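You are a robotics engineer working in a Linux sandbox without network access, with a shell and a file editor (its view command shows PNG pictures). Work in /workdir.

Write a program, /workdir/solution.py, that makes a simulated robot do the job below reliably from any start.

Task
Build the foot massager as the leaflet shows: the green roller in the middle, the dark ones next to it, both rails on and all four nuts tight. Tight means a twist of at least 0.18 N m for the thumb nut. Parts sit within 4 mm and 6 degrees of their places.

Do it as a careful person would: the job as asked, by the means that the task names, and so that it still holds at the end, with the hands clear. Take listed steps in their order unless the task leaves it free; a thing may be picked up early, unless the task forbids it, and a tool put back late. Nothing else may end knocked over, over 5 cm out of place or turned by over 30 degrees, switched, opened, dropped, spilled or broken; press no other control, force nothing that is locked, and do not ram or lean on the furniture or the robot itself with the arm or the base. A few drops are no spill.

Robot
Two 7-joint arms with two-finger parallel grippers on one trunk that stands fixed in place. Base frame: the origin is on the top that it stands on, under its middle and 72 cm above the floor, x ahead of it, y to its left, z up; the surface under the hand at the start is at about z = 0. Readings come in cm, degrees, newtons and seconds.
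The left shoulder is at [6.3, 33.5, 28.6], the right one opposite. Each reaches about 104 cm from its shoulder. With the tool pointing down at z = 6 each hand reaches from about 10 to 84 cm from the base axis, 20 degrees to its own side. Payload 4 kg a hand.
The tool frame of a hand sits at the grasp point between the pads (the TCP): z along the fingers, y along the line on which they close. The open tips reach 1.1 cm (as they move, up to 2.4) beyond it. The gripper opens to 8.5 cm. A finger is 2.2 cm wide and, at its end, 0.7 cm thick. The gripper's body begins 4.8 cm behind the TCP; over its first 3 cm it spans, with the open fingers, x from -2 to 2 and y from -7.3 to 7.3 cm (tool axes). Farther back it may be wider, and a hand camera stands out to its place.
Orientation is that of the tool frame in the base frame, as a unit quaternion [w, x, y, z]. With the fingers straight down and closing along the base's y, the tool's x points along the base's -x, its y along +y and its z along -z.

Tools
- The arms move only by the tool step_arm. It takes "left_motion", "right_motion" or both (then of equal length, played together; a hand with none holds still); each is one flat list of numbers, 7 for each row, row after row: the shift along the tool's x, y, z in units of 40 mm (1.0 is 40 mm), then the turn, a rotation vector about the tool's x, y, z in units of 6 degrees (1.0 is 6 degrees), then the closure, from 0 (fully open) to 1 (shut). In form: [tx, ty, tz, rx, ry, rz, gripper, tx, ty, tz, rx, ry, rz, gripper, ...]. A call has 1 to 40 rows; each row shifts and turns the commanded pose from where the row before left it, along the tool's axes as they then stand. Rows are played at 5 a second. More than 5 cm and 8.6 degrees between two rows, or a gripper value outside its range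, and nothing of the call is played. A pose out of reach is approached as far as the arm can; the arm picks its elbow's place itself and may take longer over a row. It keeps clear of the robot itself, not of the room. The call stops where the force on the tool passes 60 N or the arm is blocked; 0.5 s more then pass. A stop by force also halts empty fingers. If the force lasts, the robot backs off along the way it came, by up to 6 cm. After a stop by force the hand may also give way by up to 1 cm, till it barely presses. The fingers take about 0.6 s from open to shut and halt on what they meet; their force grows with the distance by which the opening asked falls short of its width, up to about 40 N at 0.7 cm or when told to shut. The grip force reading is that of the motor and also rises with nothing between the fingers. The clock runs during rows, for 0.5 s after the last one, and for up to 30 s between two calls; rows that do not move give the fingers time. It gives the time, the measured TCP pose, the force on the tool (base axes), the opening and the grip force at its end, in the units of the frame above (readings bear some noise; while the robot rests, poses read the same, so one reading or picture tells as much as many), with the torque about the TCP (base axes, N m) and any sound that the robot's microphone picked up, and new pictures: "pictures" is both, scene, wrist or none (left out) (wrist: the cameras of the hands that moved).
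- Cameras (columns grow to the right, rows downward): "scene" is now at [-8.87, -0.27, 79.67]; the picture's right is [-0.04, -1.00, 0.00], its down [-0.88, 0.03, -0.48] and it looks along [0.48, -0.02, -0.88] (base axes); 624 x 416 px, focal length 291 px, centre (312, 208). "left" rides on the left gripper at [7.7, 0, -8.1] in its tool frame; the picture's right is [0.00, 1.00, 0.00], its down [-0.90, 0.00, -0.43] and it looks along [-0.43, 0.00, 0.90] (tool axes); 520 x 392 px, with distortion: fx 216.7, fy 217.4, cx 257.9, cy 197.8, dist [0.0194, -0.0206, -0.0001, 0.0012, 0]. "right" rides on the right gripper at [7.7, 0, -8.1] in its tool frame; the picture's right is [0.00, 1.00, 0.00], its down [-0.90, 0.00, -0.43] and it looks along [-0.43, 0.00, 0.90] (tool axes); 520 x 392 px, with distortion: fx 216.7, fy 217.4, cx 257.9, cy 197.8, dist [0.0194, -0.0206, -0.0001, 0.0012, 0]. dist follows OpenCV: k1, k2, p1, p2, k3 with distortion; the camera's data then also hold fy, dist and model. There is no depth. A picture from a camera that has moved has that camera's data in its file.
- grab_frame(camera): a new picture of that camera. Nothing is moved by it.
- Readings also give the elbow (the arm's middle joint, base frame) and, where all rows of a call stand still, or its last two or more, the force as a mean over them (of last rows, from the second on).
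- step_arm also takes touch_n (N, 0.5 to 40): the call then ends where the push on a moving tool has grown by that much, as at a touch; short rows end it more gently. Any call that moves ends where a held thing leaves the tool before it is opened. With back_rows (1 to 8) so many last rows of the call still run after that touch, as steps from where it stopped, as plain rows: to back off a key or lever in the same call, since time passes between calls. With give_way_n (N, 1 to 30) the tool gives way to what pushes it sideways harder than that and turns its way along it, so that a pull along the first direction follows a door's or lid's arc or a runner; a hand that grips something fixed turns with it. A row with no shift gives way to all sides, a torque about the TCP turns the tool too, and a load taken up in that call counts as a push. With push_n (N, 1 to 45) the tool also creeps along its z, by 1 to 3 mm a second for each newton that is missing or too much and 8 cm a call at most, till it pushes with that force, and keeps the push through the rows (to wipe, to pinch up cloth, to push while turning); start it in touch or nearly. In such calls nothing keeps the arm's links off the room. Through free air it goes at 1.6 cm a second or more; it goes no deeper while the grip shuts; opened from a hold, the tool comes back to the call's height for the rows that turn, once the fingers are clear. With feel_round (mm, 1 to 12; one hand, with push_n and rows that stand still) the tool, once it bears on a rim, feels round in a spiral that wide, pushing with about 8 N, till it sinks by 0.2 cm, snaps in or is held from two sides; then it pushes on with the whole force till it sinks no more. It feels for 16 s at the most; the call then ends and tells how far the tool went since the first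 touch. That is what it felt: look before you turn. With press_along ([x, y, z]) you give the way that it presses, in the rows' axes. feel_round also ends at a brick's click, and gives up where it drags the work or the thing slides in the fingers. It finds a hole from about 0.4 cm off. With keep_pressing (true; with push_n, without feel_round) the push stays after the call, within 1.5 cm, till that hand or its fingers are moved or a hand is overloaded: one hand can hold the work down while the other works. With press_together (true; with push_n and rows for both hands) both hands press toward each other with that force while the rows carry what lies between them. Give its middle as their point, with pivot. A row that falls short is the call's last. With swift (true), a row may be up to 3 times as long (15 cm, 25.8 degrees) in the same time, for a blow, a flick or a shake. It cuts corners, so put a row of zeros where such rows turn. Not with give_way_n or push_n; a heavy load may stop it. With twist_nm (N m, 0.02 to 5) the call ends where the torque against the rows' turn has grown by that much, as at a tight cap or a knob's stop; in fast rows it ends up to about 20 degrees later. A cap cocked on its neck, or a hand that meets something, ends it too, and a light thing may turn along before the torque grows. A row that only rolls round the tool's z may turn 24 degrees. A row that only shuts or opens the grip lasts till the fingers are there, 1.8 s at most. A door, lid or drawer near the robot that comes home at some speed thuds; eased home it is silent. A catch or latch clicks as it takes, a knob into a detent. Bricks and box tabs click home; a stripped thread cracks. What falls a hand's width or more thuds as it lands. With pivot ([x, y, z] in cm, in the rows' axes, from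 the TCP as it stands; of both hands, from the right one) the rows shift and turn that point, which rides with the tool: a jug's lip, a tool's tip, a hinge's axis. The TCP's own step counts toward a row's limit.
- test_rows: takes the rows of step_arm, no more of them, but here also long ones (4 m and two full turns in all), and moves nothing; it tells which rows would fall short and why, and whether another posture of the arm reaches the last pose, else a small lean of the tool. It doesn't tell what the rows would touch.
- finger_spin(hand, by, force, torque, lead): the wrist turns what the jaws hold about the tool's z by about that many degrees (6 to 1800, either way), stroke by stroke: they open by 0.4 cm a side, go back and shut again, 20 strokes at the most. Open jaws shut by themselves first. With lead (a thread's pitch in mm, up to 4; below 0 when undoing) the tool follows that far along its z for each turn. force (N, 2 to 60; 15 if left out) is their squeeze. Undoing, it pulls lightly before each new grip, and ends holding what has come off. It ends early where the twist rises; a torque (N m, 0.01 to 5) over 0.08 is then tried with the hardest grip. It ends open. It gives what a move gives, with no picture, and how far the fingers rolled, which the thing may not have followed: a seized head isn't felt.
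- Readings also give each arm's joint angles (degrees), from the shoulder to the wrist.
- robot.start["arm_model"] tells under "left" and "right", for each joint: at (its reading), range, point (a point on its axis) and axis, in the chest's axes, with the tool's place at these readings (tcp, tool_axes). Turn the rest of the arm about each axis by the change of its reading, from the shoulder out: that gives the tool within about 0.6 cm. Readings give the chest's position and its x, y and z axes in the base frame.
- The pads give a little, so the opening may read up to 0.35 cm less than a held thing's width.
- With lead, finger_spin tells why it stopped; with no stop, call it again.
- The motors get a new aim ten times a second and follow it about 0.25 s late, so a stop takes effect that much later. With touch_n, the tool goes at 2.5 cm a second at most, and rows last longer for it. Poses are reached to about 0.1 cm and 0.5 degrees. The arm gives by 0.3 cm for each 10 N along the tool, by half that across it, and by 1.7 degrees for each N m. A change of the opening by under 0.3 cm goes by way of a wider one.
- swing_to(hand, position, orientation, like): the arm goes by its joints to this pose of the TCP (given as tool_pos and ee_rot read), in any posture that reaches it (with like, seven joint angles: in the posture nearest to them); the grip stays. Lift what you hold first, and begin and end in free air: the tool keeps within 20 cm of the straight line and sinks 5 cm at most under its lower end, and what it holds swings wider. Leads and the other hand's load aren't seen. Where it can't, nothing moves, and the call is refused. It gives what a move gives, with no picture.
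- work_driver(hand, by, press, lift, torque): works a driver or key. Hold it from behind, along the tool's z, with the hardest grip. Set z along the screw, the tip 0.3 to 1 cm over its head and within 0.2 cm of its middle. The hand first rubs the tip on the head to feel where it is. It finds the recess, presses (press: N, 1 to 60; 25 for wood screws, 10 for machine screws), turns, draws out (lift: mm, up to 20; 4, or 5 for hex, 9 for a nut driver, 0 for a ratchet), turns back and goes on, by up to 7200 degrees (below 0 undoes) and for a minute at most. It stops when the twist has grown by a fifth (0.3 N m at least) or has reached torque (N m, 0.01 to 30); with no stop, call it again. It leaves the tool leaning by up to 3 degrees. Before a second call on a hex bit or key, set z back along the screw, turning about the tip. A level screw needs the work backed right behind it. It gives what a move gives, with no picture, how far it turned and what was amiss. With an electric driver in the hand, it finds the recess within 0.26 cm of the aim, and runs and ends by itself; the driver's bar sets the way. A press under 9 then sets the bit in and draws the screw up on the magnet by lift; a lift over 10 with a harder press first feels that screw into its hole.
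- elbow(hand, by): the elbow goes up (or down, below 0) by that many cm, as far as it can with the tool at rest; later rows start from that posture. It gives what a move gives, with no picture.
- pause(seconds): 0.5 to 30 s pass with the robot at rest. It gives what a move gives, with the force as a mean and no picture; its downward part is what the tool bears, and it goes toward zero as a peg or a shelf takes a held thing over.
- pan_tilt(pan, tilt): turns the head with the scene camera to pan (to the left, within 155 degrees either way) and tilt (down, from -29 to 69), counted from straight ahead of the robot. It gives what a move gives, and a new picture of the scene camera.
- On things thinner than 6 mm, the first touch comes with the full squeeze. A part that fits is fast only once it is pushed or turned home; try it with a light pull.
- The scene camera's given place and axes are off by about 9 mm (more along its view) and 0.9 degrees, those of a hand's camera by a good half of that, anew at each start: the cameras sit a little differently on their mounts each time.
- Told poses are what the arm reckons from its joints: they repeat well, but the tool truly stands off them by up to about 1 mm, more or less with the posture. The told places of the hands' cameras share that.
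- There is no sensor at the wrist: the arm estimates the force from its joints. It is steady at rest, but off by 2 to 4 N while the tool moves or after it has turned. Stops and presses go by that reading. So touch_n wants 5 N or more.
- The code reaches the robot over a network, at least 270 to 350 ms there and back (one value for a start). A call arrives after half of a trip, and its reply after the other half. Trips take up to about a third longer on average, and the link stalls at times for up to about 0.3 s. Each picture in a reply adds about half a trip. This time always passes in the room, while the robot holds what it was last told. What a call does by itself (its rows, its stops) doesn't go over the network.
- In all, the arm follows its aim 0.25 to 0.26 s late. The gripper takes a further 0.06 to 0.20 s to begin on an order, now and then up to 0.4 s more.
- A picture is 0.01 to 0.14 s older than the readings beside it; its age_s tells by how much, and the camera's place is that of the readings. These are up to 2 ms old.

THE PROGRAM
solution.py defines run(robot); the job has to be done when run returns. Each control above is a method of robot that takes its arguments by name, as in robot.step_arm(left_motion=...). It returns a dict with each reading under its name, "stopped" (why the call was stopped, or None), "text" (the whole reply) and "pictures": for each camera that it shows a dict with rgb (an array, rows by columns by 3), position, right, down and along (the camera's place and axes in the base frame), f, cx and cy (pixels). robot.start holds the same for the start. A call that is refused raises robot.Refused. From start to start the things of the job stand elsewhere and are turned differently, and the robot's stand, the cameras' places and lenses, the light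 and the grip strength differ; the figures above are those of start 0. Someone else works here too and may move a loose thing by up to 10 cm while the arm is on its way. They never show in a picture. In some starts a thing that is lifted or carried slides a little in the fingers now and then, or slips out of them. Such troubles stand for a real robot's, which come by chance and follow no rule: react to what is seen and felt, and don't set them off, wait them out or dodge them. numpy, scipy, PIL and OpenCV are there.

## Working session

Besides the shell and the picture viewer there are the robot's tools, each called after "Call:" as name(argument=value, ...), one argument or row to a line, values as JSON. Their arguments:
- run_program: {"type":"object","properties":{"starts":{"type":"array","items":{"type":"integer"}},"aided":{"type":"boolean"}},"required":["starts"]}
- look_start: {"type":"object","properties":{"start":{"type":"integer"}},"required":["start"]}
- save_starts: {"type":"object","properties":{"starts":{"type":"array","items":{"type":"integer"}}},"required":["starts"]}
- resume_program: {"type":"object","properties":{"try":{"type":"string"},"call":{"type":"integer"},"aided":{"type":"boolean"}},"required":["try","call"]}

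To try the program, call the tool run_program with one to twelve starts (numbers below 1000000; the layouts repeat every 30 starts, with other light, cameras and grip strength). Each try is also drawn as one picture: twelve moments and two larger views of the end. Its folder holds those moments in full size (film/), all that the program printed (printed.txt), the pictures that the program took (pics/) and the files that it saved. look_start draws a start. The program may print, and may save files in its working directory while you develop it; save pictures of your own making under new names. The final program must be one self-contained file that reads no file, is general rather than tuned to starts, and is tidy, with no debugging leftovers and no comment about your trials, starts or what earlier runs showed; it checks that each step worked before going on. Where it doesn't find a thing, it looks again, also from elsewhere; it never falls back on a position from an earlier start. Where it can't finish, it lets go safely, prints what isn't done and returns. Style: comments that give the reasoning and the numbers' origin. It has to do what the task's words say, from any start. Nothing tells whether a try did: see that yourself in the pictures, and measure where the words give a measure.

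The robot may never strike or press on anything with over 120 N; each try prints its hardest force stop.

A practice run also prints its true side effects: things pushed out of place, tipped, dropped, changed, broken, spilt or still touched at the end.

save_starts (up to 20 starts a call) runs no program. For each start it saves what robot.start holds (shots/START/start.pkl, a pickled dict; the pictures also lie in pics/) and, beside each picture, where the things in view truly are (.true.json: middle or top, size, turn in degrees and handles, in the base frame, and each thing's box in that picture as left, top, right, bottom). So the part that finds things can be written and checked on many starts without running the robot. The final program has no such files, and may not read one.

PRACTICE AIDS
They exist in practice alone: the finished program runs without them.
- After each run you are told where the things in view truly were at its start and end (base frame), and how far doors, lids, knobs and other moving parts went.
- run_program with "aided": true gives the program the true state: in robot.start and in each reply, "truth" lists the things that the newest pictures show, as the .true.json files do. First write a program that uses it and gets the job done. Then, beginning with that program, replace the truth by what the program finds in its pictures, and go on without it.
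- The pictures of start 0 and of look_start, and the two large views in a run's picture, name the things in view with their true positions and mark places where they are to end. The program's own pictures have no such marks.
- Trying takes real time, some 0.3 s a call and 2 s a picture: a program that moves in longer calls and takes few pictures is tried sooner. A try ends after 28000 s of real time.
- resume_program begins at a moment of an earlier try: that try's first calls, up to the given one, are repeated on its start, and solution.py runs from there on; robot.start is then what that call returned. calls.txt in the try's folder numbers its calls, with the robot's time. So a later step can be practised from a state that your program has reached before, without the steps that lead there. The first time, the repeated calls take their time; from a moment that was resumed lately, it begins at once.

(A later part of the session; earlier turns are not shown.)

```bash
cd /workdir; cat src/f_arm.py
```

```text
# ---------------------------------------------------------------- the arms

DOWN = pose(rx=180)        # fingers down, camera toward +x
WRIST = 30.95              # from the TCP back to the wrist's centre
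UPPER_ARM, FOREARM = 42.1, 31.4
NEAREST, FARTHEST = 25.3, 72.5     # the elbow's stops keep the wrist 24.3 to 73.5 from the shoulder
LEAST_TILT = 8             # of the upper arm: upright, it is in line with the first joint and the elbow strays
ROLL_LIMIT = 150           # the last joint turns 175 degrees each way
WRIST_ROOM = 8.5           # the forearm stands out by about 6 round the wrist's centre


def hand_at(x, y, z, facing=0.):
    """The tool pointing down, with its camera on the side of `facing`."""
    return pose(x, y, z, rz=facing) @ DOWN


def raised(T, by):
    return pose(z=by) @ T


def facing_and_lean(T):
    """Splits the tool's orientation into a turn about the vertical and a lean (a rotation vector)."""
    axis = np.cross(-UP, T[:3, 2])
    lean = unit(axis) * np.degrees(np.arctan2(norm(axis), -T[2, 2]))
    return heading((pose(0, 0, 0, *-lean) @ T)[:, 0]), lean


class Arm:
    def __init__(self, name, reply):
        self.name, self.side = name, 1 if name == 'left' else -1
        self.shoulder = np.array([6.3, 33.5 * self.side, 28.6])
        self.mount = np.zeros(6)
        self.cabinet = np.array([999., 0, 0])          # the middle of its front; out of reach until it is seen
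        self.read(reply)
        self.T = self.measured         # where the rows so far have put the tool
        self.settled = self.T          # where it was when the joints were last read
        self.readings = 1              # how many readings that rests on
        self.width = OPEN              # the opening asked for
        self.load = self.grip = None   # the kind of part it holds, and the tool's pose in that part's axes

    def read(self, reply):
        self.measured = pose(*reply[self.name + '_tool_pos'])
        self.measured[:3, :3] = Rotation.from_quat(np.roll(reply[self.name + '_ee_rot'], -1)).as_matrix()
        self.opening = reply[self.name + '_gripper_width']
        self.joints = reply[self.name + '_joint angles']

    def settle(self, afresh):
        """Brings T into line with the reading. Each move ends about 0.05 off, each time in another
        direction, so readings are averaged, unless the tool was stopped or moved by other means."""
        off = six(inv(self.T) @ self.measured)
        self.readings = 1 if afresh or norm(off[:3]) > .4 or norm(off[3:]) > 2 else min(self.readings + 1, 4)
        self.T = self.settled = self.T @ pose(*off / self.readings)

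    def wrist(self, T):
        return T[:3, 3] - WRIST * T[:3, 2] - self.shoulder

    def roll(self, T):
        """About how far the last joint is turned in this pose."""
        return wrap(facing_and_lean(T)[0] - heading(self.wrist(T)))

    def wrist_allows(self, T, slack=0):
        """Whether the arm, with the elbow up, gets its wrist to this pose. The wrist bends by 117 degrees
        at most. When it is straight, or bent far to the side, its two rolls whirl and it may flip over."""
        wrist = self.wrist(T)
        along, reach = unit(wrist), norm(wrist)
        if reach > FARTHEST:
            return False
        drop = np.arccos(np.clip((reach ** 2 + FOREARM ** 2 - UPPER_ARM ** 2) / (2 * reach * FOREARM), -1, 1))
        a, b = T[:3, 2] @ along, T[:3, 2] @ unit(along * along[2] - UP)
        ahead, under = a * np.cos(drop) + b * np.sin(drop), b * np.cos(drop) - a * np.sin(drop)    # of the forearm
        bend, aside = np.degrees(np.arccos(np.clip([ahead, under / np.sqrt(1.001 - ahead ** 2)], -1, 1)))
        return 10 - slack / 2 < bend < 106 + slack and aside < 55 + slack

    def way_out(self, T, tilt=LEAST_TILT, margin=0.):
        """The level shift that takes the wrist clear of the robot and the cabinet; zero if it is."""
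        wrist = self.wrist(T)
        elbow = apply(pose(ry=tilt), UPPER_ARM * UP)
        own = max(np.sqrt(max(0, NEAREST ** 2 - wrist[2] ** 2)),
                  np.sqrt(max(0, FOREARM ** 2 - (wrist[2] - elbow[2]) ** 2)) + elbow[0])
        # Nearer than 17 to the other shoulder, it meets the other arm.
        zones = (wrist * [1, 1, 0], own), (wrist * [1, 1, 0] + [0, 2 * self.shoulder[1], 0], 17)
        shift = sum(unit(away) * max(0, radius + margin - norm(away)) for away, radius in zones)
        # It stays ahead of the head's pole. Well to the side of the cabinet it may go on by the cabinet's depth.
        x, y, _ = wrist + self.shoulder
        front = self.cabinet[0] - WRIST_ROOM + min(max(abs(y - self.cabinet[1]) - 30, 0), 12)
        return shift + [min(max(x, 10 + margin), front - margin) - x, 0, 0]

    def reaches(self, T):
        return self.wrist_allows(T) and not self.way_out(T, margin=.4).any() and abs(self.roll(T)) < ROLL_LIMIT

    def overhead(self):
        """The plumb pose straight up from where the tool is, well over the work."""
        return hand_at(*self.T[:2, 3], max(20, self.T[2, 3]), facing_and_lean(self.T)[0])

    def is_twisted(self):
        """Whether the upper arm has rolled so far that the first joint may run into its stop."""
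        return abs(self.joints[2]) > 45 or self.joints[1] < -15

    def points(self):
        """The hand and what it holds, in the tool's axes."""
        hand = hand_points(self.opening)
        return np.vstack([hand, apply(inv(self.grip), part_points(self.load))]) if self.load else hand

    def path(self, start, goal, step, tilt=LEAST_TILT):
        """Poses one row apart on the straight way to the goal. The tool turns the way round that
        the wrist allows, and swerves where the wrist would come too near something."""
        (facing, lean), (_, goal_lean) = facing_and_lean(start), facing_and_lean(goal)
        roll = self.roll(start)
        if start is self.settled:                       # near a half turn only the joint tells which way
            joint = -self.side * self.joints[6]
            roll = joint + wrap(roll - joint)
        turn = self.roll(goal) - roll + wrap(heading(self.wrist(goal)) - heading(self.wrist(start)))
        shift = goal[:3, 3] - start[:3, 3]
        rows = max(norm(shift) / step, np.hypot(turn, norm(goal_lean - lean)) / 8, .1)
        poses, last, astray = [start], start, self.way_out(start, tilt)
        for u in np.linspace(0, 1, int(rows * 12) + 2)[1:]:
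            T = pose(*start[:3, 3] + u * shift, *lean + u * (goal_lean - lean)) @ hand_at(0, 0, 0, facing + u * turn)
            T[:3, 3] += self.way_out(T, tilt) - (1 - u) * astray
            stride = six(inv(poses[-1]) @ T)
            if last is not poses[-1] and (norm(stride[:3]) > step or norm(stride[3:]) > 8.3):
                poses.append(last)
            last = T
        return poses[1:] + [last]

    def rows(self, goals, step=4.5, tilt=LEAST_TILT):
        """Rows through the goals, with a still row at each so that no corner is cut."""
        rows = []
        for goal in goals:
            for T in self.path(self.T, goal, step, tilt):
                rows.append([*six(inv(self.T) @ T) / [4, 4, 4, 6, 6, 6], self.still()[6]])
                self.T = T
            rows.append(self.still())
        return rows

    def still(self):
        return [0.] * 6 + [1 - self.width / OPEN]
```

```bash
cd /workdir; sed -n 1,430p src/g_job.py
```

```text
# ---------------------------------------------------------------- the job

ROLLERS = {0: 'jade', -1: 'ribbed', 1: 'ribbed', -2: 'toothed', 2: 'toothed'}    # by slot, as on the leaflet
STUDS = list(itertools.product((-1, 1), (-1, 1)))                                # (end, side)
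WIDTHS = {'jade': 3.4, 'ribbed': 3.4, 'toothed': 3.4, 'rail': 2., 'nut': 2.55}
TABLE = 57                 # from the middle of the work to the table's side edges
NO_ROOM = -.25             # an overlap of the fingers with a neighbour that no error of sight explains
TORQUE = .3                # N m: well over the 0.18 asked for, and half of what the fingers can turn


class Mishap(Exception):
    """An attempt failed in a way that another attempt may mend."""


# A way to grip a part: the tool's pose in the base's axes and in the part's, the part's width between
# the pads, and the opening to come with. A plan adds the arm, and how much room the fingers will have.
Grasp = collections.namedtuple('Grasp', 'cost tool grip width opening')
Plan = collections.namedtuple('Plan', Grasp._fields + ('arm', 'gap'))


def grasps(kind, part):
    """Ways to grip a part, the best first. Each option is a table of values and their costs.
    `depth` is how far the tips reach past the part's middle, `spare` how much wider they come open."""
    if kind == 'nut':
        # One that has fallen over is gripped at a slant, so as to stand it up by slanting the other way.
        upright = slant(part) < 12
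        pitches = range(-30, 31, 6) if upright else range(-144, 145, 6)
        options = [{spin: 0 for spin in range(0, 360, 15)}, {0: 0}, {0: 0} if upright else {0: 0, -.5: .3, .5: .3},
                   {a: .08 * abs(a) + bool(a) for a in pitches}, {.3: 0, 0: .7}, {1.5: 0, .8: .6}]
    elif kind == 'rail':
        # 2.8 from the middle, the inner finger will pass between two rollers.
        options = [{0: 0, 180: 0}, {0: 0, -5: 1.5, 5: 1.5}, {2.8: 0, -2.8: 1.5, 0: 2, 5: 2.5},
                   {a: .1 * abs(a) for a in range(-12, 13, 4)}, {.3: 0, .1: .7, -.1: 2}, {1.6: 0, .9: .5}]
    else:
        options = [{0: 0, 180: 0}, {a: 0 for a in range(-32, 33, 8)}, {x: .25 * abs(x) for x in range(-2, 5)},
                   {a: .1 * abs(a) for a in range(-15, 16, 5)}, {.9: 0, .5: .8}, {1.4: 0, .8: .5}]
    sides = [(0, WIDTHS[kind], options)]
    if kind == 'rail' and slant(part) > 30:
        # Across its thickness. Rolled by more than 24 degrees, its diagonal, it turns on edge in the fingers.
        options = [{0: 0, 180: 0}, {a: abs(a) / 30 for a in range(-50, 51, 10)},
                   {x: abs(x) / 4 for x in (-5, -2, 0, 2, 5)}, {0: 0, -10: 1, 10: 1},
                   {.1: 0, -.3: .5}, {2.7: 0, 1.9: .5}]
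        sides += [(-90, .9, options), (90, .9, options)]
    ways = []
    for side, width, options in sides:
        for choice in itertools.product(*(option.items() for option in options)):
            (spin, roll, offset, pitch, depth, spare), costs = zip(*choice)
            grip = pose(rx=side) @ pose(x=offset, ry=pitch) @ DOWN @ pose(z=depth - tip(width))
            tool = part @ pose(rz=spin) @ pose(rx=roll) @ grip
            lean = 180 - slant(tool)
            # Tips that end short of the middle of a nut's fluted grip would squeeze it out.
            if lean < 55 and (kind != 'nut' or apply(inv(grip), [0, 0, .4])[2] < tip(width) - .25):
                ways.append(Grasp(sum(costs) + .04 * lean, tool, grip, width, width + spare))
    return sorted(ways, key=lambda way: way.cost)


class Job:
    def __init__(self, robot):
        self.robot = robot
        self.arms = [Arm(name, robot.start) for name in ('left', 'right')]
        self.frame = self.leaflet = None
        self.trays = {}
        self.middle = np.array([37., 0.])          # of the work; until it is seen, straight ahead
        self.loose = {kind: [] for kind in WIDTHS}
        self.doubts = []                                   # (kind, pose) of parts that proved false or out of reach
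        self.attempt, self.failures = None, []             # the plan in hand, and those that failed at this step
        self.slots, self.rails, self.nuts = [], [], []     # what is on the frame so far
        self.shoved_from = 1                               # the wall that the rollers stand clear of
        self.flat, self.tight = [], []                     # the rails and nuts that passed their checks

    # ------------------------------------------------------------ moving

    def play(self, rows, look=False, **options):
        """Plays each arm's rows, together. Returns why they stopped (or None) and the pictures."""
        count = max(map(len, rows.values()))
        rows = {arm: own + [arm.still()] * (count - len(own)) for arm, own in rows.items()}
        for first in range(0, count, 40):
            motions = {arm.name + '_motion': [float(v) for row in own[first:first + 40] for v in row]
                       for arm, own in rows.items()}
            pictures = 'wrist' if look and first + 40 >= count else 'none'
            try:
                reply = self.robot.step_arm(**motions, **options, pictures=pictures)
            except self.robot.Refused as refusal:
                for arm in rows:
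                    arm.read(self.robot.pause(seconds=.5))
                    arm.settle(True)
                raise Mishap(f'a move was refused: {refusal}')
            short = any('out of reach' in key for key in reply)
            stopped = reply['stopped'] or ('out of reach' if short else None)
            if stopped:
                break
        views = []
        for arm in rows:
            arm.read(reply)
            arm.settle(stopped or 'push_n' in options)
            if arm.name in reply.get('pictures', {}):
                views.append(View(reply['pictures'][arm.name], arm.measured, arm.opening, arm.mount))
            if arm.load and arm.opening < .5:
                lost, arm.load = arm.load, None
                raise Mishap(f'the {lost} slipped out of the fingers')
        return stopped, views

    def move(self, arm, *goals, look=False, step=4.5):
        stopped, views = self.play({arm: arm.rows(goals, min(step, 3) if arm.load else step)}, look)
        if stopped:
            raise Mishap(f'the {arm.name} arm stopped: {stopped}')
        return views[0] if look else None

    def feel(self, arm, goal, step=.5, force=6):
        """Goes to the goal unless something is in the way. Returns how far short it ended."""
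        stopped, _ = self.play({arm: arm.rows([goal], step)[:-1]}, touch_n=force)
        return norm(arm.measured[:3, 3] - goal[:3, 3]) if stopped else 0.

    def set_fingers(self, arm, width):
        arm.width = width
        if width:
            arm.load = None
        self.play({arm: [arm.still()]})

    def look(self, arm):
        return self.play({arm: [arm.still()]}, True)[1][0]

    def travel(self, arm, goal, look=False):
        """Up, across as low as is clear, and down to the goal."""
        self.make_room(arm, goal)
        points, blocks = arm.points(), self.obstacles() + self.floors()
        floor = STUD_TOP + .3                           # what is carried low has not far to fall
        ends = [raised(T, max(0, floor - apply(T, points)[:, 2].min())) for T in (arm.T, goal)]
        best = None
        for lift, back in ((.8, 0), (2.5, 0), (2.5, 6), (6, 0), (6, 6), (6, 12), (12, 0), (12, 12), (20, 6)):
            way = [raised(T, lift if T[2, 3] < 20 else 0) for T in ends]
            if back:                                    # draw back from the leaflet before turning
                way[1:1] = [pose(x=-back * (T[0, 3] > self.middle[0] - 6)) @ T for T in way]
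            poses = [T for a, b in zip(way, way[1:]) for T in arm.path(a, b, 3)]
            gap = min(clearance(apply(T, points), blocks) for T in poses)
            if not all(arm.wrist_allows(T, 10) for T in poses):        # a last resort
                gap = min(gap, .3)
            if best is None or gap > best[0]:
                best = gap, way
            if gap > .9:
                break
        view = self.move(arm, *best[1], goal, look=look)
        return self.look(arm) if self.lift_elbow(arm) and look else view

    def lift_elbow(self, arm):
        """Lifts an elbow that has strayed to the side, as it does when the wrist turns far. Returns whether it had."""
        strayed = abs(arm.joints[2]) > 35 and arm.joints[1] > 25
        if strayed:
            arm.read(self.robot.elbow(hand=arm.name, by=40))
            arm.settle(True)
        return strayed

    def rest_pose(self, arm, busy=-99):
        """Where a hand waits while the other one comes as far as `busy` to its side."""
        y = max(arm.side * self.middle[1] + 30, busy + 28)
        return hand_at(min(self.middle[0], 34 if y > 45 else 99), arm.side * y, 30)

    def make_room(self, arm, goal):
        """Takes the other hand out of the way of this one's hand and wrist."""
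        other = self.arms[arm is self.arms[0]]
        rest = self.rest_pose(other, max(apply(goal, [[0, 0, 0], [0, 0, -WRIST]])[:, 1] * other.side))
        if other.T[2, 3] < 25 or other.side * (other.T[1, 3] - rest[1, 3]) < -3:
            self.move(other, other.overhead(), rest)

    def look_from(self, poses):
        """Takes both hands to these poses, high over the table, and returns their pictures."""
        rows = {arm: arm.rows([arm.overhead(), T]) for arm, T in zip(self.arms, poses)}
        stopped, views = self.play(rows, True)
        if stopped:                                     # one arm that falls short stops the other too
            for arm, T in zip(self.arms, poses):
                self.straighten(arm)
                self.play({arm: arm.rows([T])})
            views = [self.look(arm) for arm in self.arms]
        return views

    def straighten(self, arm):
        """Brings the arm back to its plain posture, from which all the work is in reach.
        It first goes to where its upper arm stands upright and can roll without swinging the hand."""
        bearing = 20 * arm.side
        upright, T = (hand_at(*apply(pose(rz=bearing), [reach, 0, 0])[:2] + arm.shoulder[:2], 28, bearing)
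                      for reach in (30, 38))
        self.lift_elbow(arm)
        self.play({arm: arm.rows([arm.overhead(), upright], tilt=0)})
        if arm.T[2, 3] < 19 or arm.T[0, 3] > arm.cabinet[0] - 15:
            raise Mishap(f'the {arm.name} arm has no room to swing')
        orientation = np.roll(Rotation.from_matrix(T[:3, :3]).as_quat(), 1)
        try:
            arm.read(self.robot.swing_to(hand=arm.name, position=T[:3, 3].tolist(), orientation=orientation.tolist(),
                                         like=[-20., 10., 0., 103., 0., 67., 0.]))
            arm.settle(True)
        except self.robot.Refused as refusal:
            print(f'The {arm.name} arm keeps its posture: {refusal}')

    def untwist(self):
        for arm in self.arms:
            if arm.is_twisted():
                self.straighten(arm)

    # ------------------------------------------------------------ what is where

    def slot_pose(self, slot):
        return self.frame @ pose(slot * PITCH, 0, AXLE_Z, rz=90)

    def rail_pose(self, side):
        return self.frame @ pose(0, side * STUD_Y, RAIL_Z)

    def nut_pose(self, stud):
        return self.frame @ pose(stud[0] * STUD_X, stud[1] * STUD_Y, NUT_Z)

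    def mounted(self):
        return ([(ROLLERS[slot], self.slot_pose(slot)) for slot in self.slots]
                + [('rail', self.rail_pose(side)) for side in self.rails]
                + [('nut', self.nut_pose(stud)) for stud in self.nuts])

    def missing(self, kind):
        total = {'jade': 1, 'nut': 4}.get(kind, 2)
        return total - sum(other == kind for other, _ in self.mounted())

    def obstacles(self, but=None):
        parts = self.mounted() + [(kind, T) for kind, known in self.loose.items() for T in known if T is not but]
        blocks = STANDS + frame_blocks(self.frame) + [b for part in parts for b in part_blocks(*part)]
        blocks += [b for side, T in self.trays.items() for b in tray_blocks(T, side)]
        return blocks + (leaflet_blocks(self.leaflet) if self.leaflet is not None else [])

    def floors(self):
        return ([block(pose(), (-99, 99, -99, 99, -9, 0))]
                + [block(T, (-14.5, 14.5, -13, 13, -9, .5)) for T in self.trays.values()])

    def fit_frame(self, views, prior, sigma):
        for view in views:
            for slot in self.slots:
                view.hide(apply(prior @ inv(self.frame) @ self.slot_pose(slot), part_points('jade')[:-8]), 1)
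        return fit(Frame(self.rails, self.nuts), prior, sigma, views)

    def search_frame(self, views):
        """Finds the frame anywhere in these pictures."""
        shape, rated = Frame(self.rails, self.nuts), []
        # Its two ends are alike; keep the way round that the slots and sides are numbered by.
        known = [] if self.frame is None else [self.frame]
        about = heading(known[0][:, 0]) if known else -90
        for T in known + [raised(T, -WALL_TOP) for _, T in candidates('frame', views, 6, shape=shape, about=about)]:
            # Each picture is fitted by itself, as the cameras may not agree yet.
            fits = [fit(shape, T, [.6, .6, .5, 1, 1, 2], [view], 2) for view in views]
            seen = [view.share_in_sight(shape, place) for view, (place, _) in zip(views, fits)]
            rated.append((np.dot(seen, [share for _, share in fits]), sum(seen), T))
        matched, seen, T = max(rated, key=lambda rating: rating[0] + .05 * (rating[2] is self.frame))
        if seen < .5 or matched < .62 * seen:
            return False
        T, _ = fit(shape, T, [.6, .6, .3, .3, .3, 2], views)
        self.frame = raised(levelled(T), -T[2, 3])
        return True

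    def outlooks(self):
        """Pairs of poses that show the whole table between them, the most telling first."""
        x, y = self.middle
        for ahead, aside, facing, lean in ((0, 30, 0, 0), (0, 16, 0, 0), (-8, 24, 0, 20), (-3, 45, -50, 0),
                                           (-10, 48, 0, 15), (-6, 30, 90, 0)):
            yield [pose(x + ahead, y + arm.side * aside, 30, ry=lean) @ hand_at(0, 0, 0, arm.side * facing)
                   for arm in self.arms]

    def get_bearings(self):
        """Finds the frame, the trays and the leaflet, and calibrates both cameras on the frame."""
        for poses in self.outlooks():
            try:
                views = self.look_from(poses)
                if self.search_frame(views):
                    self.middle[1] = self.frame[1, 3]
                    self.untwist()
                    for arm, far in zip(self.arms, views):
                        self.calibrate_camera(arm, far)
                    break
            except Mishap as mishap:
                print(f'Looking again: {mishap}.')
        else:
            raise Mishap('the frame is not to be seen')
        views = self.look_from(next(self.outlooks()))
        for score, T in candidates('tray', views, 2):
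            if score > .3:
                self.trays[np.sign(T[1, 3] - self.frame[1, 3])] = T @ pose(z=-.5)
        if self.trays:
            self.middle = np.mean([T[:2, 3] for T in self.trays.values()], 0) * [1, 0] + [3, self.middle[1]]
        score, T = candidates('leaflet', views, 1)[0]
        if score > .7:
            self.leaflet = T @ pose(x=-1)
            for arm in self.arms:
                arm.cabinet = apply(self.leaflet, [CABINET, 0, 0])
        self.search_parts(views, WIDTHS)

    def calibrate_camera(self, arm, far):
        """Three close pictures with the wrist turned, and a far one, tell the camera's true place."""
        x, y = self.frame[:2, 3]
        bearing, views = heading(arm.wrist(hand_at(x, y, 0))), [far]
        for roll, z, aside in ((110, 17, 5), (20, 12, -3), (-70, 16, -4)):
            T = hand_at(x, y + aside * arm.side, z, bearing - roll * arm.side) @ pose(x=-3)
            self.make_room(arm, T)
            views.append(self.move(arm, T, look=True))
        T, share = calibrate(views, self.frame)
        if share < .65:
            arm.mount[:] = 0
            raise Mishap(f'the {arm.name} camera could not be calibrated')
        self.frame = levelled(T)

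    def is_on_frame(self, T):
        return (abs(apply(inv(self.frame), T[:3, 3])[:2]) < [16, 11]).all()

    def doubt(self, kind, T):
        return sum(name == kind and norm(T[:2, 3] - other[:2, 3]) < 2 for name, other in self.doubts)

    def all_found(self, kind):
        return sum(not self.doubt(kind, T) for T in self.loose[kind]) >= self.missing(kind)

    def sightings(self, kind, views, rise):
        """Where parts of that kind may be, as (support, pose). With a `rise`, those on top of the frame."""
        hidden = [] if rise else [apply(T, part_points(name)) for name, T in self.mounted()]
        if self.leaflet is not None:                    # its drawings show the very parts that are looked for
            hidden.append(apply(self.leaflet @ pose(ry=27), lattice((0, 0, -21, 21, 0, 30), 2)))
        views = [view.without(hidden) for view in views]
        for score, T in candidates(kind, views, 6 if kind == 'nut' else 4, rise):
            if score > .45 and (self.is_on_frame(T) if rise else abs(T[1, 3] - self.middle[1]) < TABLE):
                T, share = fit_anyhow(kind, raised(T, -.7 * (kind == 'nut')), views, self.obstacles() + self.floors())
                if share > .52 and colour_share(kind, T, views) > .5:
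                    yield share, T

    def search_parts(self, views, kinds, rises=(0,)):
        """Adds the loose parts that these pictures show and that are not known yet."""
        for kind in (kind for kind in kinds if not self.all_found(kind)):
            alike = (kind, 'ribbed') if kind == 'rail' else (kind,)        # both are red
            found = [sighting for rise in rises for sighting in self.sightings(kind, views, rise)]
            for _, T in sorted(found, key=lambda sighting: -sighting[0]):
                # A part counts only by what the parts known so far do not account for.
                known = [(kind, T) for T in self.loose[kind]] + [part for part in self.mounted() if part[0] in alike]
                rest = [view.without([apply(place, part_points(name)) for name, place in known]) for view in views]
                apart = all(norm(T[:3, 3] - place[:3, 3]) > 1.8 for _, place in known)
                if apart and colour_share(kind, T, rest) > .5 and not self.all_found(kind):
                    self.loose[kind].append(T)

    def survey(self, kind):
        """Looks the table over afresh, from more and more places, until all parts of that kind are found."""
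        self.loose = {name: [] for name in WIDTHS}
        for number, poses in enumerate(self.outlooks()):
            views = self.look_from(poses)
            if number == 0:
                self.search_frame(views)
            self.search_parts(views, [kind], (0, 4) if number in (1, 5) else (0,))     # these show the frame best
            self.search_parts(views, [name for name in WIDTHS if name != kind])
            if self.all_found(kind):
                break
        if not self.loose[kind]:
            raise Mishap(f'no loose {kind} is to be seen')

    def see_frame(self, arm, view):
        """Fits the frame in a close picture; moves that follow are then free of the arm's own error."""
        T, share = self.fit_frame([view], raised(self.frame, -self.frame[2, 3]), [.25, .25, .06, .15, .15, .6])
        if share > .55:
            self.frame = levelled(T)
            return True
        other = self.arms[arm is self.arms[0]]
        views = [self.move(arm, raised(arm.T, 26 - arm.T[2, 3]), look=True), self.look(other)]
        if not self.search_frame(views):
            raise Mishap('the frame is not where it was')
        return False

    # ------------------------------------------------------------ picking up

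    def goals(self, kind, place):
        """The poses that a part may have at its place, each with a cost."""
        if kind == 'nut':                               # the stud is seen best from across its rail
            return [(abs(np.cos(np.radians(a))), self.nut_pose(place) @ pose(rz=a)) for a in range(0, 360, 15)]
        T = self.rail_pose(place) if kind == 'rail' else self.slot_pose(place)
        return [(0, T), (0, T @ pose(rz=180))]

    def can_work(self, arm, tool):
        """Whether the arm can come down to this pose and draw back from it, clear of the leaflet."""
        return all(map(arm.reaches, (tool, raised(tool, 5), tool @ pose(z=-4)))) and (
            self.leaflet is None or clearance(apply(tool, hand_points(OPEN)), leaflet_blocks(self.leaflet)) > 1)

    def best_goal(self, arm, kind, grip, places):
        """The easiest (cost, place, part's pose) for this grip, or None if the arm can't get there."""
        best = None
        if slant(grip) < 130:                           # the hand would lie almost on the work
            return None
        if kind in PIECES and abs(grip[0, 3]) > 5:      # the fingers would land on a wall
            return None
        for place in places:
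            for cost, T in self.goals(kind, place):
                tool = T @ grip
                cost += abs(arm.roll(tool)) / 150 + .02 * abs(T[1, 3] - arm.shoulder[1])
                if (best is None or cost < best[0]) and self.can_work(arm, tool):
                    best = cost, place, T
        return best

    def handicap(self, arm, tool, part):
        """What speaks against this arm for this grip: a twisted wrist, the other side of the table, failures."""
        crossing = max(0, arm.side * (self.middle[1] - part[1, 3]) - 10)
        again = [norm(six(inv(failed.tool) @ tool) / [1, 1, 1, 10, 10, 10]) < 1.2
                 for failed in self.failures if failed.arm is arm]
        return abs(arm.roll(tool)) / 150 + .12 * crossing + len(again) + 3 * sum(again)

    def plan(self, kind, part, places, arms, turn_cost=0):
        """The best plan for taking this part to one of these places, or None.
        `turn_cost` is for each radian that the hand would have to turn from where it is."""
        blocks, floors = self.obstacles(but=part), self.floors()
        best, onward = None, {}
        for grasp in grasps(kind, part):
            if best and grasp.cost > best.cost:
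                break
            extra = {}
            for arm in arms:
                if arm.reaches(grasp.tool) and arm.reaches(grasp.tool @ pose(z=-6.5)):
                    key = arm, grasp.grip.round(2).tobytes()
                    if key not in onward:               # with no goal, it takes laying down and a second grip
                        onward[key] = (self.best_goal(arm, kind, grasp.grip, places) or [8])[0]
                    turn = np.arccos(np.clip(((arm.T * grasp.tool)[:3, :3].sum() - 1) / 2, -1, 1))
                    extra[arm] = self.handicap(arm, grasp.tool, part) + onward[key] + turn_cost * turn
            if extra and not (best and grasp.cost + min(extra.values()) > best.cost):
                arm = min(extra, key=extra.get)
                points = apply(grasp.tool, hand_points(grasp.opening, grasp.width))
                # Half a centimetre covers the errors of sight and arm; the floor's height is known better.
                # Grips with no room all count alike: the plainest of them serves for the close look.
                gap = max(NO_ROOM, min(clearance(points, blocks), clearance(points, floors) + .4))
                cost = grasp.cost + extra[arm] + 6 * max(0, .5 - gap) + 40 * max(0, .1 - gap)
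                if (not best or cost < best.cost) and clearance(points - 6.5 * grasp.tool[:3, 2], blocks) > .5:
                    best = Plan(cost, *grasp[1:], arm, gap)
        return best

    def choose(self, kind, places):
        """The pose of the loose part that is to go next, and the plan for it."""
        if not self.all_found(kind):
            self.survey(kind)
```

```bash
cd /workdir; sed -n 431,860p src/g_job.py
```

```text
        known = self.loose[kind]
        plans = {index: self.plan(kind, T, places, self.arms) for index, T in enumerate(known)}
        # One that lies on the frame is in the way of the others, so it goes first.
        rank = {index: plan.cost - 50 * self.is_on_frame(known[index]) + 100 * self.doubt(kind, known[index])
                for index, plan in plans.items() if plan}
        if not rank:
            raise Mishap(f'the {kind} is out of reach')
        index = min(rank, key=rank.get)
        self.attempt = plans[index]
        return known[index], plans[index]

    def inspect(self, kind, part, plan, places):
        """Looks at the part from close by, and ends over it. Returns its true pose and the plan for that."""
        arm, views = plan.arm, []
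        # Looks from the sides give its height and tilt. A rail's roll needs both sides.
        above = plan.tool @ pose(-2, 0, -10)
        above = raised(above, max(0, 15.5 - above[2, 3]))
        sides = [pose(*s * 8 * unit(above[:3, 1] * [1, 1, 0])) @ above for s in (-1, 1)]
        points, blocks = arm.points(), self.obstacles()
        sides = [T for T in sides if arm.wrist_allows(T, 8) and clearance(apply(T, points), blocks) > 1]
        sides.sort(key=lambda T: norm(T[:2, 3] - arm.T[:2, 3]))
        arm.width = 6.5
        for T in sides[:1 + (kind == 'rail')] or [raised(plan.tool @ pose(z=-6.5), 4)]:
            views.append(self.move(arm, T, look=True) if views else self.travel(arm, T, look=True))
        for _ in range(4):
            arm.width = plan.opening
            go = self.move if norm(six(inv(arm.T) @ plan.tool)[3:]) < 20 else self.travel
            views.append(go(arm, plan.tool @ pose(z=-6.5), look=True))
            self.loose[kind] = [T for T in self.loose[kind] if T is not part]
            seemed, part = part, fit_loose(kind, part, views, self.obstacles() + self.floors())
            if part is None:
                self.doubts.append((kind, seemed))
                raise Mishap(f'the {kind} is not where it seemed to be')
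            plan = self.plan(kind, part, places, [arm], turn_cost=.7)
            if plan is None:
                raise Mishap(f'the {arm.name} arm cannot grip the {kind}')
            self.attempt = plan
            off = six(inv(arm.T) @ plan.tool @ pose(z=-6.5))
            if norm(off[:3]) < 1.5 and norm(off[3:]) < 20:
                break
        return part, plan

    def drag(self, kind, part, plan):
        """Draws a part that lies too near to something for a finger to pass a little away from that,
        with the shut fingertips pressed on it. Returns whether there was a way to do so."""
        arm, points, blocks = plan.arm, apply(part, part_points(kind)), self.obstacles()
        shift = max((pose(*apply(pose(rz=a), [2.5, 0, 0])) for a in range(0, 360, 15)),
                    key=lambda shift: clearance(apply(shift, points), blocks))
        press = hand_at(*part[:2, 3], points[:, 2].max() + tip(0), facing_and_lean(plan.tool)[0])
        if not (clearance(apply(shift, points), blocks) > 2 and arm.reaches(press) and arm.reaches(shift @ press)):
            return False
        arm.width = 0
        self.travel(arm, raised(press, 1.2))
        self.feel(arm, raised(press, -.8), .3)
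        self.play({arm: arm.rows([shift @ arm.T], .4)}, push_n=6)
        self.move(arm, raised(arm.T, 4), step=1.5)
        self.loose[kind].append(shift @ part)
        return True

    def pick(self, kind, places):
        """Takes up a loose part of that kind and returns the arm that holds it."""
        for drags_left in (2, 1, 0):
            part, plan = self.inspect(kind, *self.choose(kind, places), places)
            if plan.gap > .25 or not drags_left or not self.drag(kind, part, plan):
                break
        if plan.gap == NO_ROOM:
            self.doubts.append((kind, part))
            raise Mishap(f'there is no room for the fingers round the {kind}')
        arm = plan.arm
        arm.width = plan.opening
        self.move(arm, plan.tool @ pose(z=-4))
        short = self.feel(arm, plan.tool, force=8)
        if short > .5:
            raise Mishap(f'the fingers met something on their way to the {kind}')
        if short:
            self.move(arm, arm.T @ pose(z=-.15))
        self.set_fingers(arm, 0)
        # A rail that is 0.07 too wide is caught by its corners, where it can snap round.
        slack = .07 + .04 * len(self.failures) if kind == 'rail' else .3
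        if not -.25 < arm.opening - plan.width < slack:
            raise Mishap(f'the fingers did not close on the {kind} as they should')
        arm.load, arm.grip = kind, plan.grip @ inv(plan.tool) @ arm.measured
        self.move(arm, raised(arm.T, 2.5), step=1)
        return arm

    def see_load(self, arm, view):
        """Measures how the part lies in the fingers. The pads fix it sideways; it can slide and tip."""
        kind, prior = arm.load, view.tool @ inv(arm.grip)
        shape = SHAPES[kind]
        if kind != 'nut':
            firm, slid, handicap = [.25, .08, .15, .2, 1.2, .4], [1.2, .08, .6, .2, 7, .4], .05
        elif unit(apply(inv(prior), view.camera[:3, 3]))[2] > .37:      # from above: gauge_nut feels its depth
            shape, firm, slid, handicap = Hole(), [.2, .08, .03, .3, 2, 0], [.4, .08, .03, .3, 15, 0], .08
        else:                                                           # from the side: its depth shows
            firm, slid, handicap = [.1, .08, .3, .3, 2, 0], [.2, .08, .3, .3, 15, 0], .08
        T, share = best_fit(shape, prior, [view], [(pose(), firm, 0), (pose(), slid, handicap)])
        if share < .45:
            raise Mishap(f'the {kind} does not lie in the fingers as it should')
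        arm.grip = inv(T) @ view.tool
        view.hide(apply(T, part_points(kind)), 2)

    def line_up(self, arm, place, hover):
        """Brings the load to `hover` from its place and measures both in one picture.
        Returns the pose that the load is to have there."""
        for _ in range(5):
            found = self.best_goal(arm, arm.load, arm.grip, [place])
            if found is None:
                raise Mishap(f'the {arm.load} cannot be put in place with this grip')
            on_frame = inv(self.frame) @ found[2]
            tool = self.frame @ hover @ on_frame @ arm.grip
            near = norm(six(inv(arm.T) @ tool)) < 8
            view = self.move(arm, tool, look=True) if near else self.travel(arm, tool, look=True)
            self.see_load(arm, view)
            if self.see_frame(arm, view):
                off = six(inv(arm.T) @ self.frame @ hover @ on_frame @ arm.grip)
                if norm(off[:3]) < .7 and norm(off[3:]) < 2.5:
                    return self.frame @ on_frame
        raise Mishap(f'the {arm.load} could not be lined up')

    def height_over(self, arm, goal):
        """How far the load is above its goal."""
        return (arm.measured @ inv(arm.grip))[2, 3] - goal[2, 3]

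    def let_go(self, arm, spare=1.2):
        self.set_fingers(arm, arm.opening + spare)
        self.move(arm, arm.T @ pose(z=-4), step=1.5)

    def free_spot(self, arm):
        """The nearest pose in which the load can lie free and be taken again, or None."""
        kind, blocks, floors = arm.load, self.obstacles(), self.floors()
        now = arm.T @ inv(arm.grip)
        hand, part = hand_points(arm.opening + 1.6), part_points(kind)
        x0, y0 = self.middle
        spots = [(x, y, a) for x in np.arange(19, x0 + 5, 2) for y in np.arange(y0 - 44, y0 + 45, 2)
                 for a in range(0, 360, 30)]
        spots.sort(key=lambda s: np.hypot(s[0] - now[0, 3], s[1] - now[1, 3])
                   + abs(wrap(s[2] - heading(now[:, 0]))) / 30)
        # A nut that fell over is stood up by stages: it also rests on rim and boss, and on its rim.
        # A rail that was on edge is let go at a slant, from which it falls flat.
        turns = {'nut': [pose(ry=s * a) for a in (52, 90, 102) for s in (1, -1)],
                 'rail': [pose(rx=a) for a in (50, -50)]}
        for turn in [pose()] + turns.get(kind, []):
            if slant(turn @ arm.grip) < 120:
                continue
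            rest = -min(apply(turn, part)[:, 2].min(), apply(turn @ arm.grip, hand)[:, 2].min() - .1)
            for x, y, a in spots:
                on_tray = any(abs(apply(inv(T), [x, y, 0]))[:2].max() < 13 for T in self.trays.values())
                T = pose(x, y, rest + .5 * on_tray, rz=a) @ turn
                plumb = hand_at(x, y, 3, heading(arm.wrist(hand_at(x, y, 3))))
                tool = T @ arm.grip
                if (arm.reaches(plumb) and clearance(apply(T, part), blocks) > 1.8 and self.can_work(arm, tool)
                        and clearance(apply(tool, hand), blocks) > .7 and clearance(apply(tool, hand), floors) > 0):
                    return T
        return None

    def put_down(self, arm):
        """Lays the load down on a free spot."""
        kind = arm.load
        self.move(arm, raised(arm.T, 3), step=1.5)
        T = self.free_spot(arm)
        if T is None:
            raise Mishap(f'there is no free spot for the {kind}')
        self.travel(arm, raised(T @ arm.grip, 2))
        self.feel(arm, raised(T @ arm.grip, -.2), .4)
        self.let_go(arm, 1.6)

    def take(self, kind, places):
        """Picks up a part with a grip that lets it go to one of these places. Returns the arm and that place."""
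        for _ in range(4):
            arm = self.pick(kind, places)
            found = self.best_goal(arm, kind, arm.grip, places)
            if found:
                return arm, found[1]
            self.put_down(arm)
        raise Mishap(f'the {kind} could not be gripped in a useful way')

    def reach_down(self, arm, on_frame, opening):
        """Takes the open fingers down to a pose that is given in the frame's axes."""
        arm.width = opening
        for _ in range(3):
            if self.see_frame(arm, self.travel(arm, raised(self.frame @ on_frame, 5), look=True)):
                self.move(arm, raised(self.frame @ on_frame, 2.5))
                if self.feel(arm, self.frame @ on_frame, force=8) < .5:
                    return
                break
        raise Mishap('the fingers did not get to their place on the frame')

    def nearest_hand(self, poses):
        """The arm, and that one of these poses in the frame's axes, which take the least moving."""
        ways = [(norm(six(inv(arm.T) @ self.frame @ T) * [1, 1, 1, .1, .1, .1]), arm, T)
                for arm in self.arms for T in poses if arm.reaches(self.frame @ T)]
        if not ways:
            raise Mishap('the frame is out of reach')
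        return min(ways, key=lambda way: way[0])[1:]

    # ------------------------------------------------------------ the steps of the leaflet

    def mount_roller(self, kind):
        free = [slot for slot, name in ROLLERS.items() if name == kind and slot not in self.slots]
        arm, slot = self.take(kind, free)
        nudge, grip = 0, None
        for _ in range(4):
            goal = self.line_up(arm, slot, pose(z=5.2))
            # It has 0.1 of room at each end. The end that met a wall has been tipped up in the fingers.
            if grip is not None:
                nudge += .05 * np.clip(six(grip @ inv(arm.grip))[4], -1, 1)
            goal, grip = goal @ pose(x=nudge), arm.grip
            self.move(arm, raised(goal, 3) @ arm.grip, step=1)
            self.feel(arm, raised(goal, -.3) @ arm.grip)
            if self.height_over(arm, goal) < .35:
                break
            self.move(arm, raised(arm.T, 5.2 - self.height_over(arm, goal)), step=1)
        else:
            raise Mishap(f'the {kind} roller does not go into its slot')
        self.shove(arm, 1)
        self.let_go(arm)
        T, share = fit(SHAPES[kind], self.slot_pose(slot), [.3, .3, .4, 0, 3, 2], [self.look(arm)])
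        off = six(inv(self.slot_pose(slot)) @ T)
        if share < .5 or norm(off[:3]) > .6 or norm(off[4:]) > 4:
            raise Mishap(f'the {kind} roller does not lie in its slot')
        self.slots.append(slot)

    def shove(self, arm, side):
        """Slides the gripped roller away from the wall on that side. A roller reaches as high as
        the rails, and one that is off centre by its 0.1 of play would hold the rail up."""
        self.move(arm, pose(*self.frame[:3, 1] * -side * .25) @ raised(arm.T, .05))

    def shove_rollers(self, side):
        grip = DOWN @ pose(z=.9 - tip(WIDTHS['jade']))
        for slot in sorted(self.slots):
            arm, tool = self.nearest_hand([pose(slot * PITCH, 0, AXLE_Z, rz=a) @ grip for a in (90, -90)])
            self.reach_down(arm, tool, 4.7)
            self.set_fingers(arm, 0)
            self.shove(arm, side)
            self.set_fingers(arm, 4.6)
            self.move(arm, raised(arm.T, 4), step=1.5)
        self.shoved_from = side

    def mount_rail(self, side):
        if self.shoved_from != side:
            self.shove_rollers(side)
        arm, _ = self.take('rail', [side])
        # Its holes are only 0.12 wider than the studs, so after a miss try round about.
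        for dx, dy in ((0, 0), (0, 0), (.1, 0), (-.1, 0), (0, .1), (0, -.1), (.15, .15), (-.15, -.15)):
            # Look from beside the wall, which the rail would hide from right above.
            goal = self.line_up(arm, side, pose(0, -2.6 * side, 3)) @ pose(dx, dy)
            self.move(arm, raised(goal, 3) @ arm.grip, raised(goal, 2.5) @ arm.grip, step=1)
            self.feel(arm, raised(goal, 1.2) @ arm.grip, .3)
            # A stud under one end tips the rail in the fingers before any force is felt.
            self.see_load(arm, self.look(arm))
            holes = apply(arm.measured @ inv(arm.grip), [[-STUD_X, 0, -.45], [STUD_X, 0, -.45]])
            if holes[:, 2].max() - self.frame[2, 3] < STUD_TOP - .35:
                break
            self.move(arm, raised(arm.T, 2), step=1)
        else:
            raise Mishap('the rail does not go onto its studs')
        outward = pose(*self.frame[:3, 1] * side * .06)
        self.feel(arm, outward @ raised(arm.T, -.25 - self.height_over(arm, goal)), .3)
        self.let_go(arm, .9)
        self.rails.append(side)

    def check_rail(self, side):
        """Sees that the rail lies flat on its wall. One that does not is put on again."""
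        for _ in range(2):
            arm, above = self.nearest_hand([pose(0, side * STUD_Y, RAIL_Z, rz=a) @ pose(-3, 0, 9) @ DOWN
                                            for a in (0, 180)])
            arm.width = OPEN
            views = [self.travel(arm, self.frame @ pose(y=side * aside) @ above, look=True) for aside in (-7, 3)]
            T, share = fit(SHAPES['rail'], self.rail_pose(side), [.2, .2, .4, 6, 2, .4], views)
            off = six(inv(self.rail_pose(side)) @ T)
            if share > .5 and abs(off[2]) < .27 and abs(off[4]) < 1.5:
                self.flat.append(side)
                return
            if share < .5 or off[2] > 1:                # this is not a roller holding it up
                break
            self.shove_rollers(side)
        self.rails.remove(side)
        raise Mishap('a rail does not lie flat on its wall')

    def skirt_frame(self, arm, stud):
        """Carries a nut round the frame's corners to the stud's side of it. If it fell between
        the rollers, which are closer together than a finger is wide, it could not be got out."""
        x, y, _ = apply(inv(self.frame), arm.T[:3, 3])
        end, side = np.sign(x), stud[1]
        if side * y < STUD_Y and not self.is_on_frame(arm.T):
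            _, _, goal = self.best_goal(arm, 'nut', arm.grip, [stud])
            for wall in (side,) if abs(x) > 16 else (-side, side):
                corner = apply(self.frame, [16 * end, 9 * wall, NUT_Z + 2.2])
                tool = pose(*corner - goal[:3, 3]) @ goal @ arm.grip
                if self.can_work(arm, tool):
                    self.travel(arm, tool)

    def gauge_nut(self, arm, stud):
        """Stands the held nut on the rail for a moment. One picture cannot tell how deep it sits in
        the fingers, and that is needed to tell the stud's tip from the start of its thread."""
        inward = pose(x=-4.5 * stud[0])                 # so far that the fingers clear the stud
        goal = self.line_up(arm, stud, inward @ pose(z=2.2))
        spot = self.frame @ inward @ inv(self.frame) @ goal
        self.move(arm, raised(spot, .8) @ arm.grip, step=1)
        if not self.feel(arm, raised(spot, -.8) @ arm.grip, .25):
            raise Mishap('the nut did not meet the rail')
        arm.grip = pose(z=self.height_over(arm, goal)) @ arm.grip
        self.move(arm, raised(arm.T, 2.2), step=1)

    def mount_nut(self):
        arm, stud = self.take('nut', [stud for stud in STUDS if stud not in self.nuts])
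        self.skirt_frame(arm, stud)
        for dx, dy in ((0, 0), (.15, 0), (-.15, 0), (0, 0), (0, .15), (0, -.15)):
            if dx == dy == 0:
                self.gauge_nut(arm, stud)
            goal = self.line_up(arm, stud, pose(z=2.2)) @ pose(dx, dy)
            self.move(arm, raised(goal, 1.6) @ arm.grip, step=1)
            # The thread starts 0.6 above the tight place; on the stud's tip the nut is at 1.2.
            if not self.feel(arm, raised(goal, .1) @ arm.grip, .25):
                arm.grip = pose(rx=180) @ arm.grip
                raise Mishap('the nut meets no thread, so it is upside down')
            if self.height_over(arm, goal) > .85:
                self.play({arm: [arm.still()] * 2}, push_n=8, feel_round=3, press_along=(-arm.T[2, :3]).tolist())
            if self.height_over(arm, goal) < .85:
                self.let_go(arm)
                self.nuts.append(stud)
                return
            self.move(arm, raised(arm.T, 1), step=1)
        raise Mishap('the nut does not go onto its stud')

    def spin(self, arm, by, **limit):
        """Turns the nut along its thread, whose pitch is 1 mm. Returns whether it came to the torque."""
        reply = self.robot.finger_spin(hand=arm.name, by=by, lead=float(np.sign(by)), **limit)
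        arm.read(reply)
        arm.settle(True)
        arm.width = min(OPEN, arm.opening)
        return 'torque' in (reply['stopped'] or '')

    def nut_height(self, arm, stud):
        """Feels with shut fingers how far the nut is above its tight place."""
        self.move(arm, raised(arm.T, 3), step=1.5)
        self.set_fingers(arm, 0)
        top = NUT_Z + .9 + tip(0)
        self.feel(arm, raised(arm.T, top - .9 - arm.T[2, 3]), .3)
        height = arm.T[2, 3] - top
        self.move(arm, raised(arm.T, 3), step=1.5)
        return height

    def tighten(self, stud):
        grip = pose(stud[0] * STUD_X, stud[1] * STUD_Y, NUT_Z + .4 + tip(WIDTHS['nut']) - .3)
        arm, tool = self.nearest_hand([grip @ pose(rz=a) @ DOWN for a in (0, 90, 180, 270)])
        self.reach_down(arm, tool, 4.2)
        # It has 6.2 turns to go. Strokes that watch the torque are slow, so they come last.
        self.spin(arm, 1700)
        tight = any(self.spin(arm, 1200, torque=TORQUE) for _ in range(3))
        height = self.nut_height(arm, stud)
        if tight and abs(height) < .3:
            self.tight.append(stud)
            return
        if tight and height > 0:                        # jammed on its thread: undo it
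            self.reach_down(arm, tool, 4.2)
            self.spin(arm, -1500)
        if not -.3 < height < .45:
            self.nuts.remove(stud)
        raise Mishap('the nut did not get tight')

    # ------------------------------------------------------------ the whole job

    def steps(self):
        """What is still to do, in the leaflet's order, as (description, method, arguments)."""
        steps = [(f'put in a {kind} roller', self.mount_roller, kind)
                 for slot, kind in ROLLERS.items() if slot not in self.slots]
        for side in (1, -1):
            steps += [('put on a rail', self.mount_rail, side)] * (side not in self.rails)
            steps += [('see that the rail lies flat', self.check_rail, side)] * (side not in self.flat)
        steps += [('tighten a nut', self.tighten, stud) for stud in self.nuts if stud not in self.tight]
        return steps + [('put on and tighten a nut', self.mount_nut)] * self.missing('nut')

    def clear_up(self):
        """Leaves both hands empty and clear of the work."""
        for arm in self.arms:
            for lay_down in (self.put_down, self.put_down, self.lower):
                try:
                    if arm.load:
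                        lay_down(arm)
                except Mishap as mishap:
                    print(f'While clearing up: {mishap}.')
            if arm.T[2, 3] < 15:
                self.set_fingers(arm, min(OPEN, max(arm.opening + 1, 3)))
                self.play({arm: arm.rows([arm.T @ pose(z=-5)], 1.5)})
        self.loose = {kind: [] for kind in WIDTHS}

    def lower(self, arm):
        """Sets the load down right where it is."""
        self.feel(arm, raised(arm.T, -arm.T[2, 3]))
        self.set_fingers(arm, arm.opening + 2)

    def build(self):
        """Does step after step. After a mishap it clears up, looks again and starts that step over."""
        self.get_bearings()
        fewest, tries = np.inf, 0
        while self.steps() and tries < 10:
            _, step, *arguments = self.steps()[0]
            self.attempt = None
            try:
                self.untwist()
                step(*arguments)
            except (Mishap, self.robot.Refused) as mishap:
                print(f'Trying again: {mishap}.')
                self.failures += [self.attempt] if self.attempt else []
                self.clear_up()
            left = len(self.steps()) + self.missing('nut')      # a nut that is off has two steps to go
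            tries += 1
            if left < fewest:
                fewest, tries, self.failures = left, 0, []

    def withdraw(self):
        self.look_from([self.rest_pose(arm) for arm in self.arms])


def run(robot):
    job = Job(robot)
    for stage in (job.build, job.clear_up, job.withdraw):
        try:
            stage()
        except (Mishap, robot.Refused) as mishap:
            print(f'Giving up: {mishap}.')
    undone = [step[0] for step in job.steps()]
    print('Not done: ' + '; '.join(undone) + '.' if undone else 'The foot massager is built.')
```

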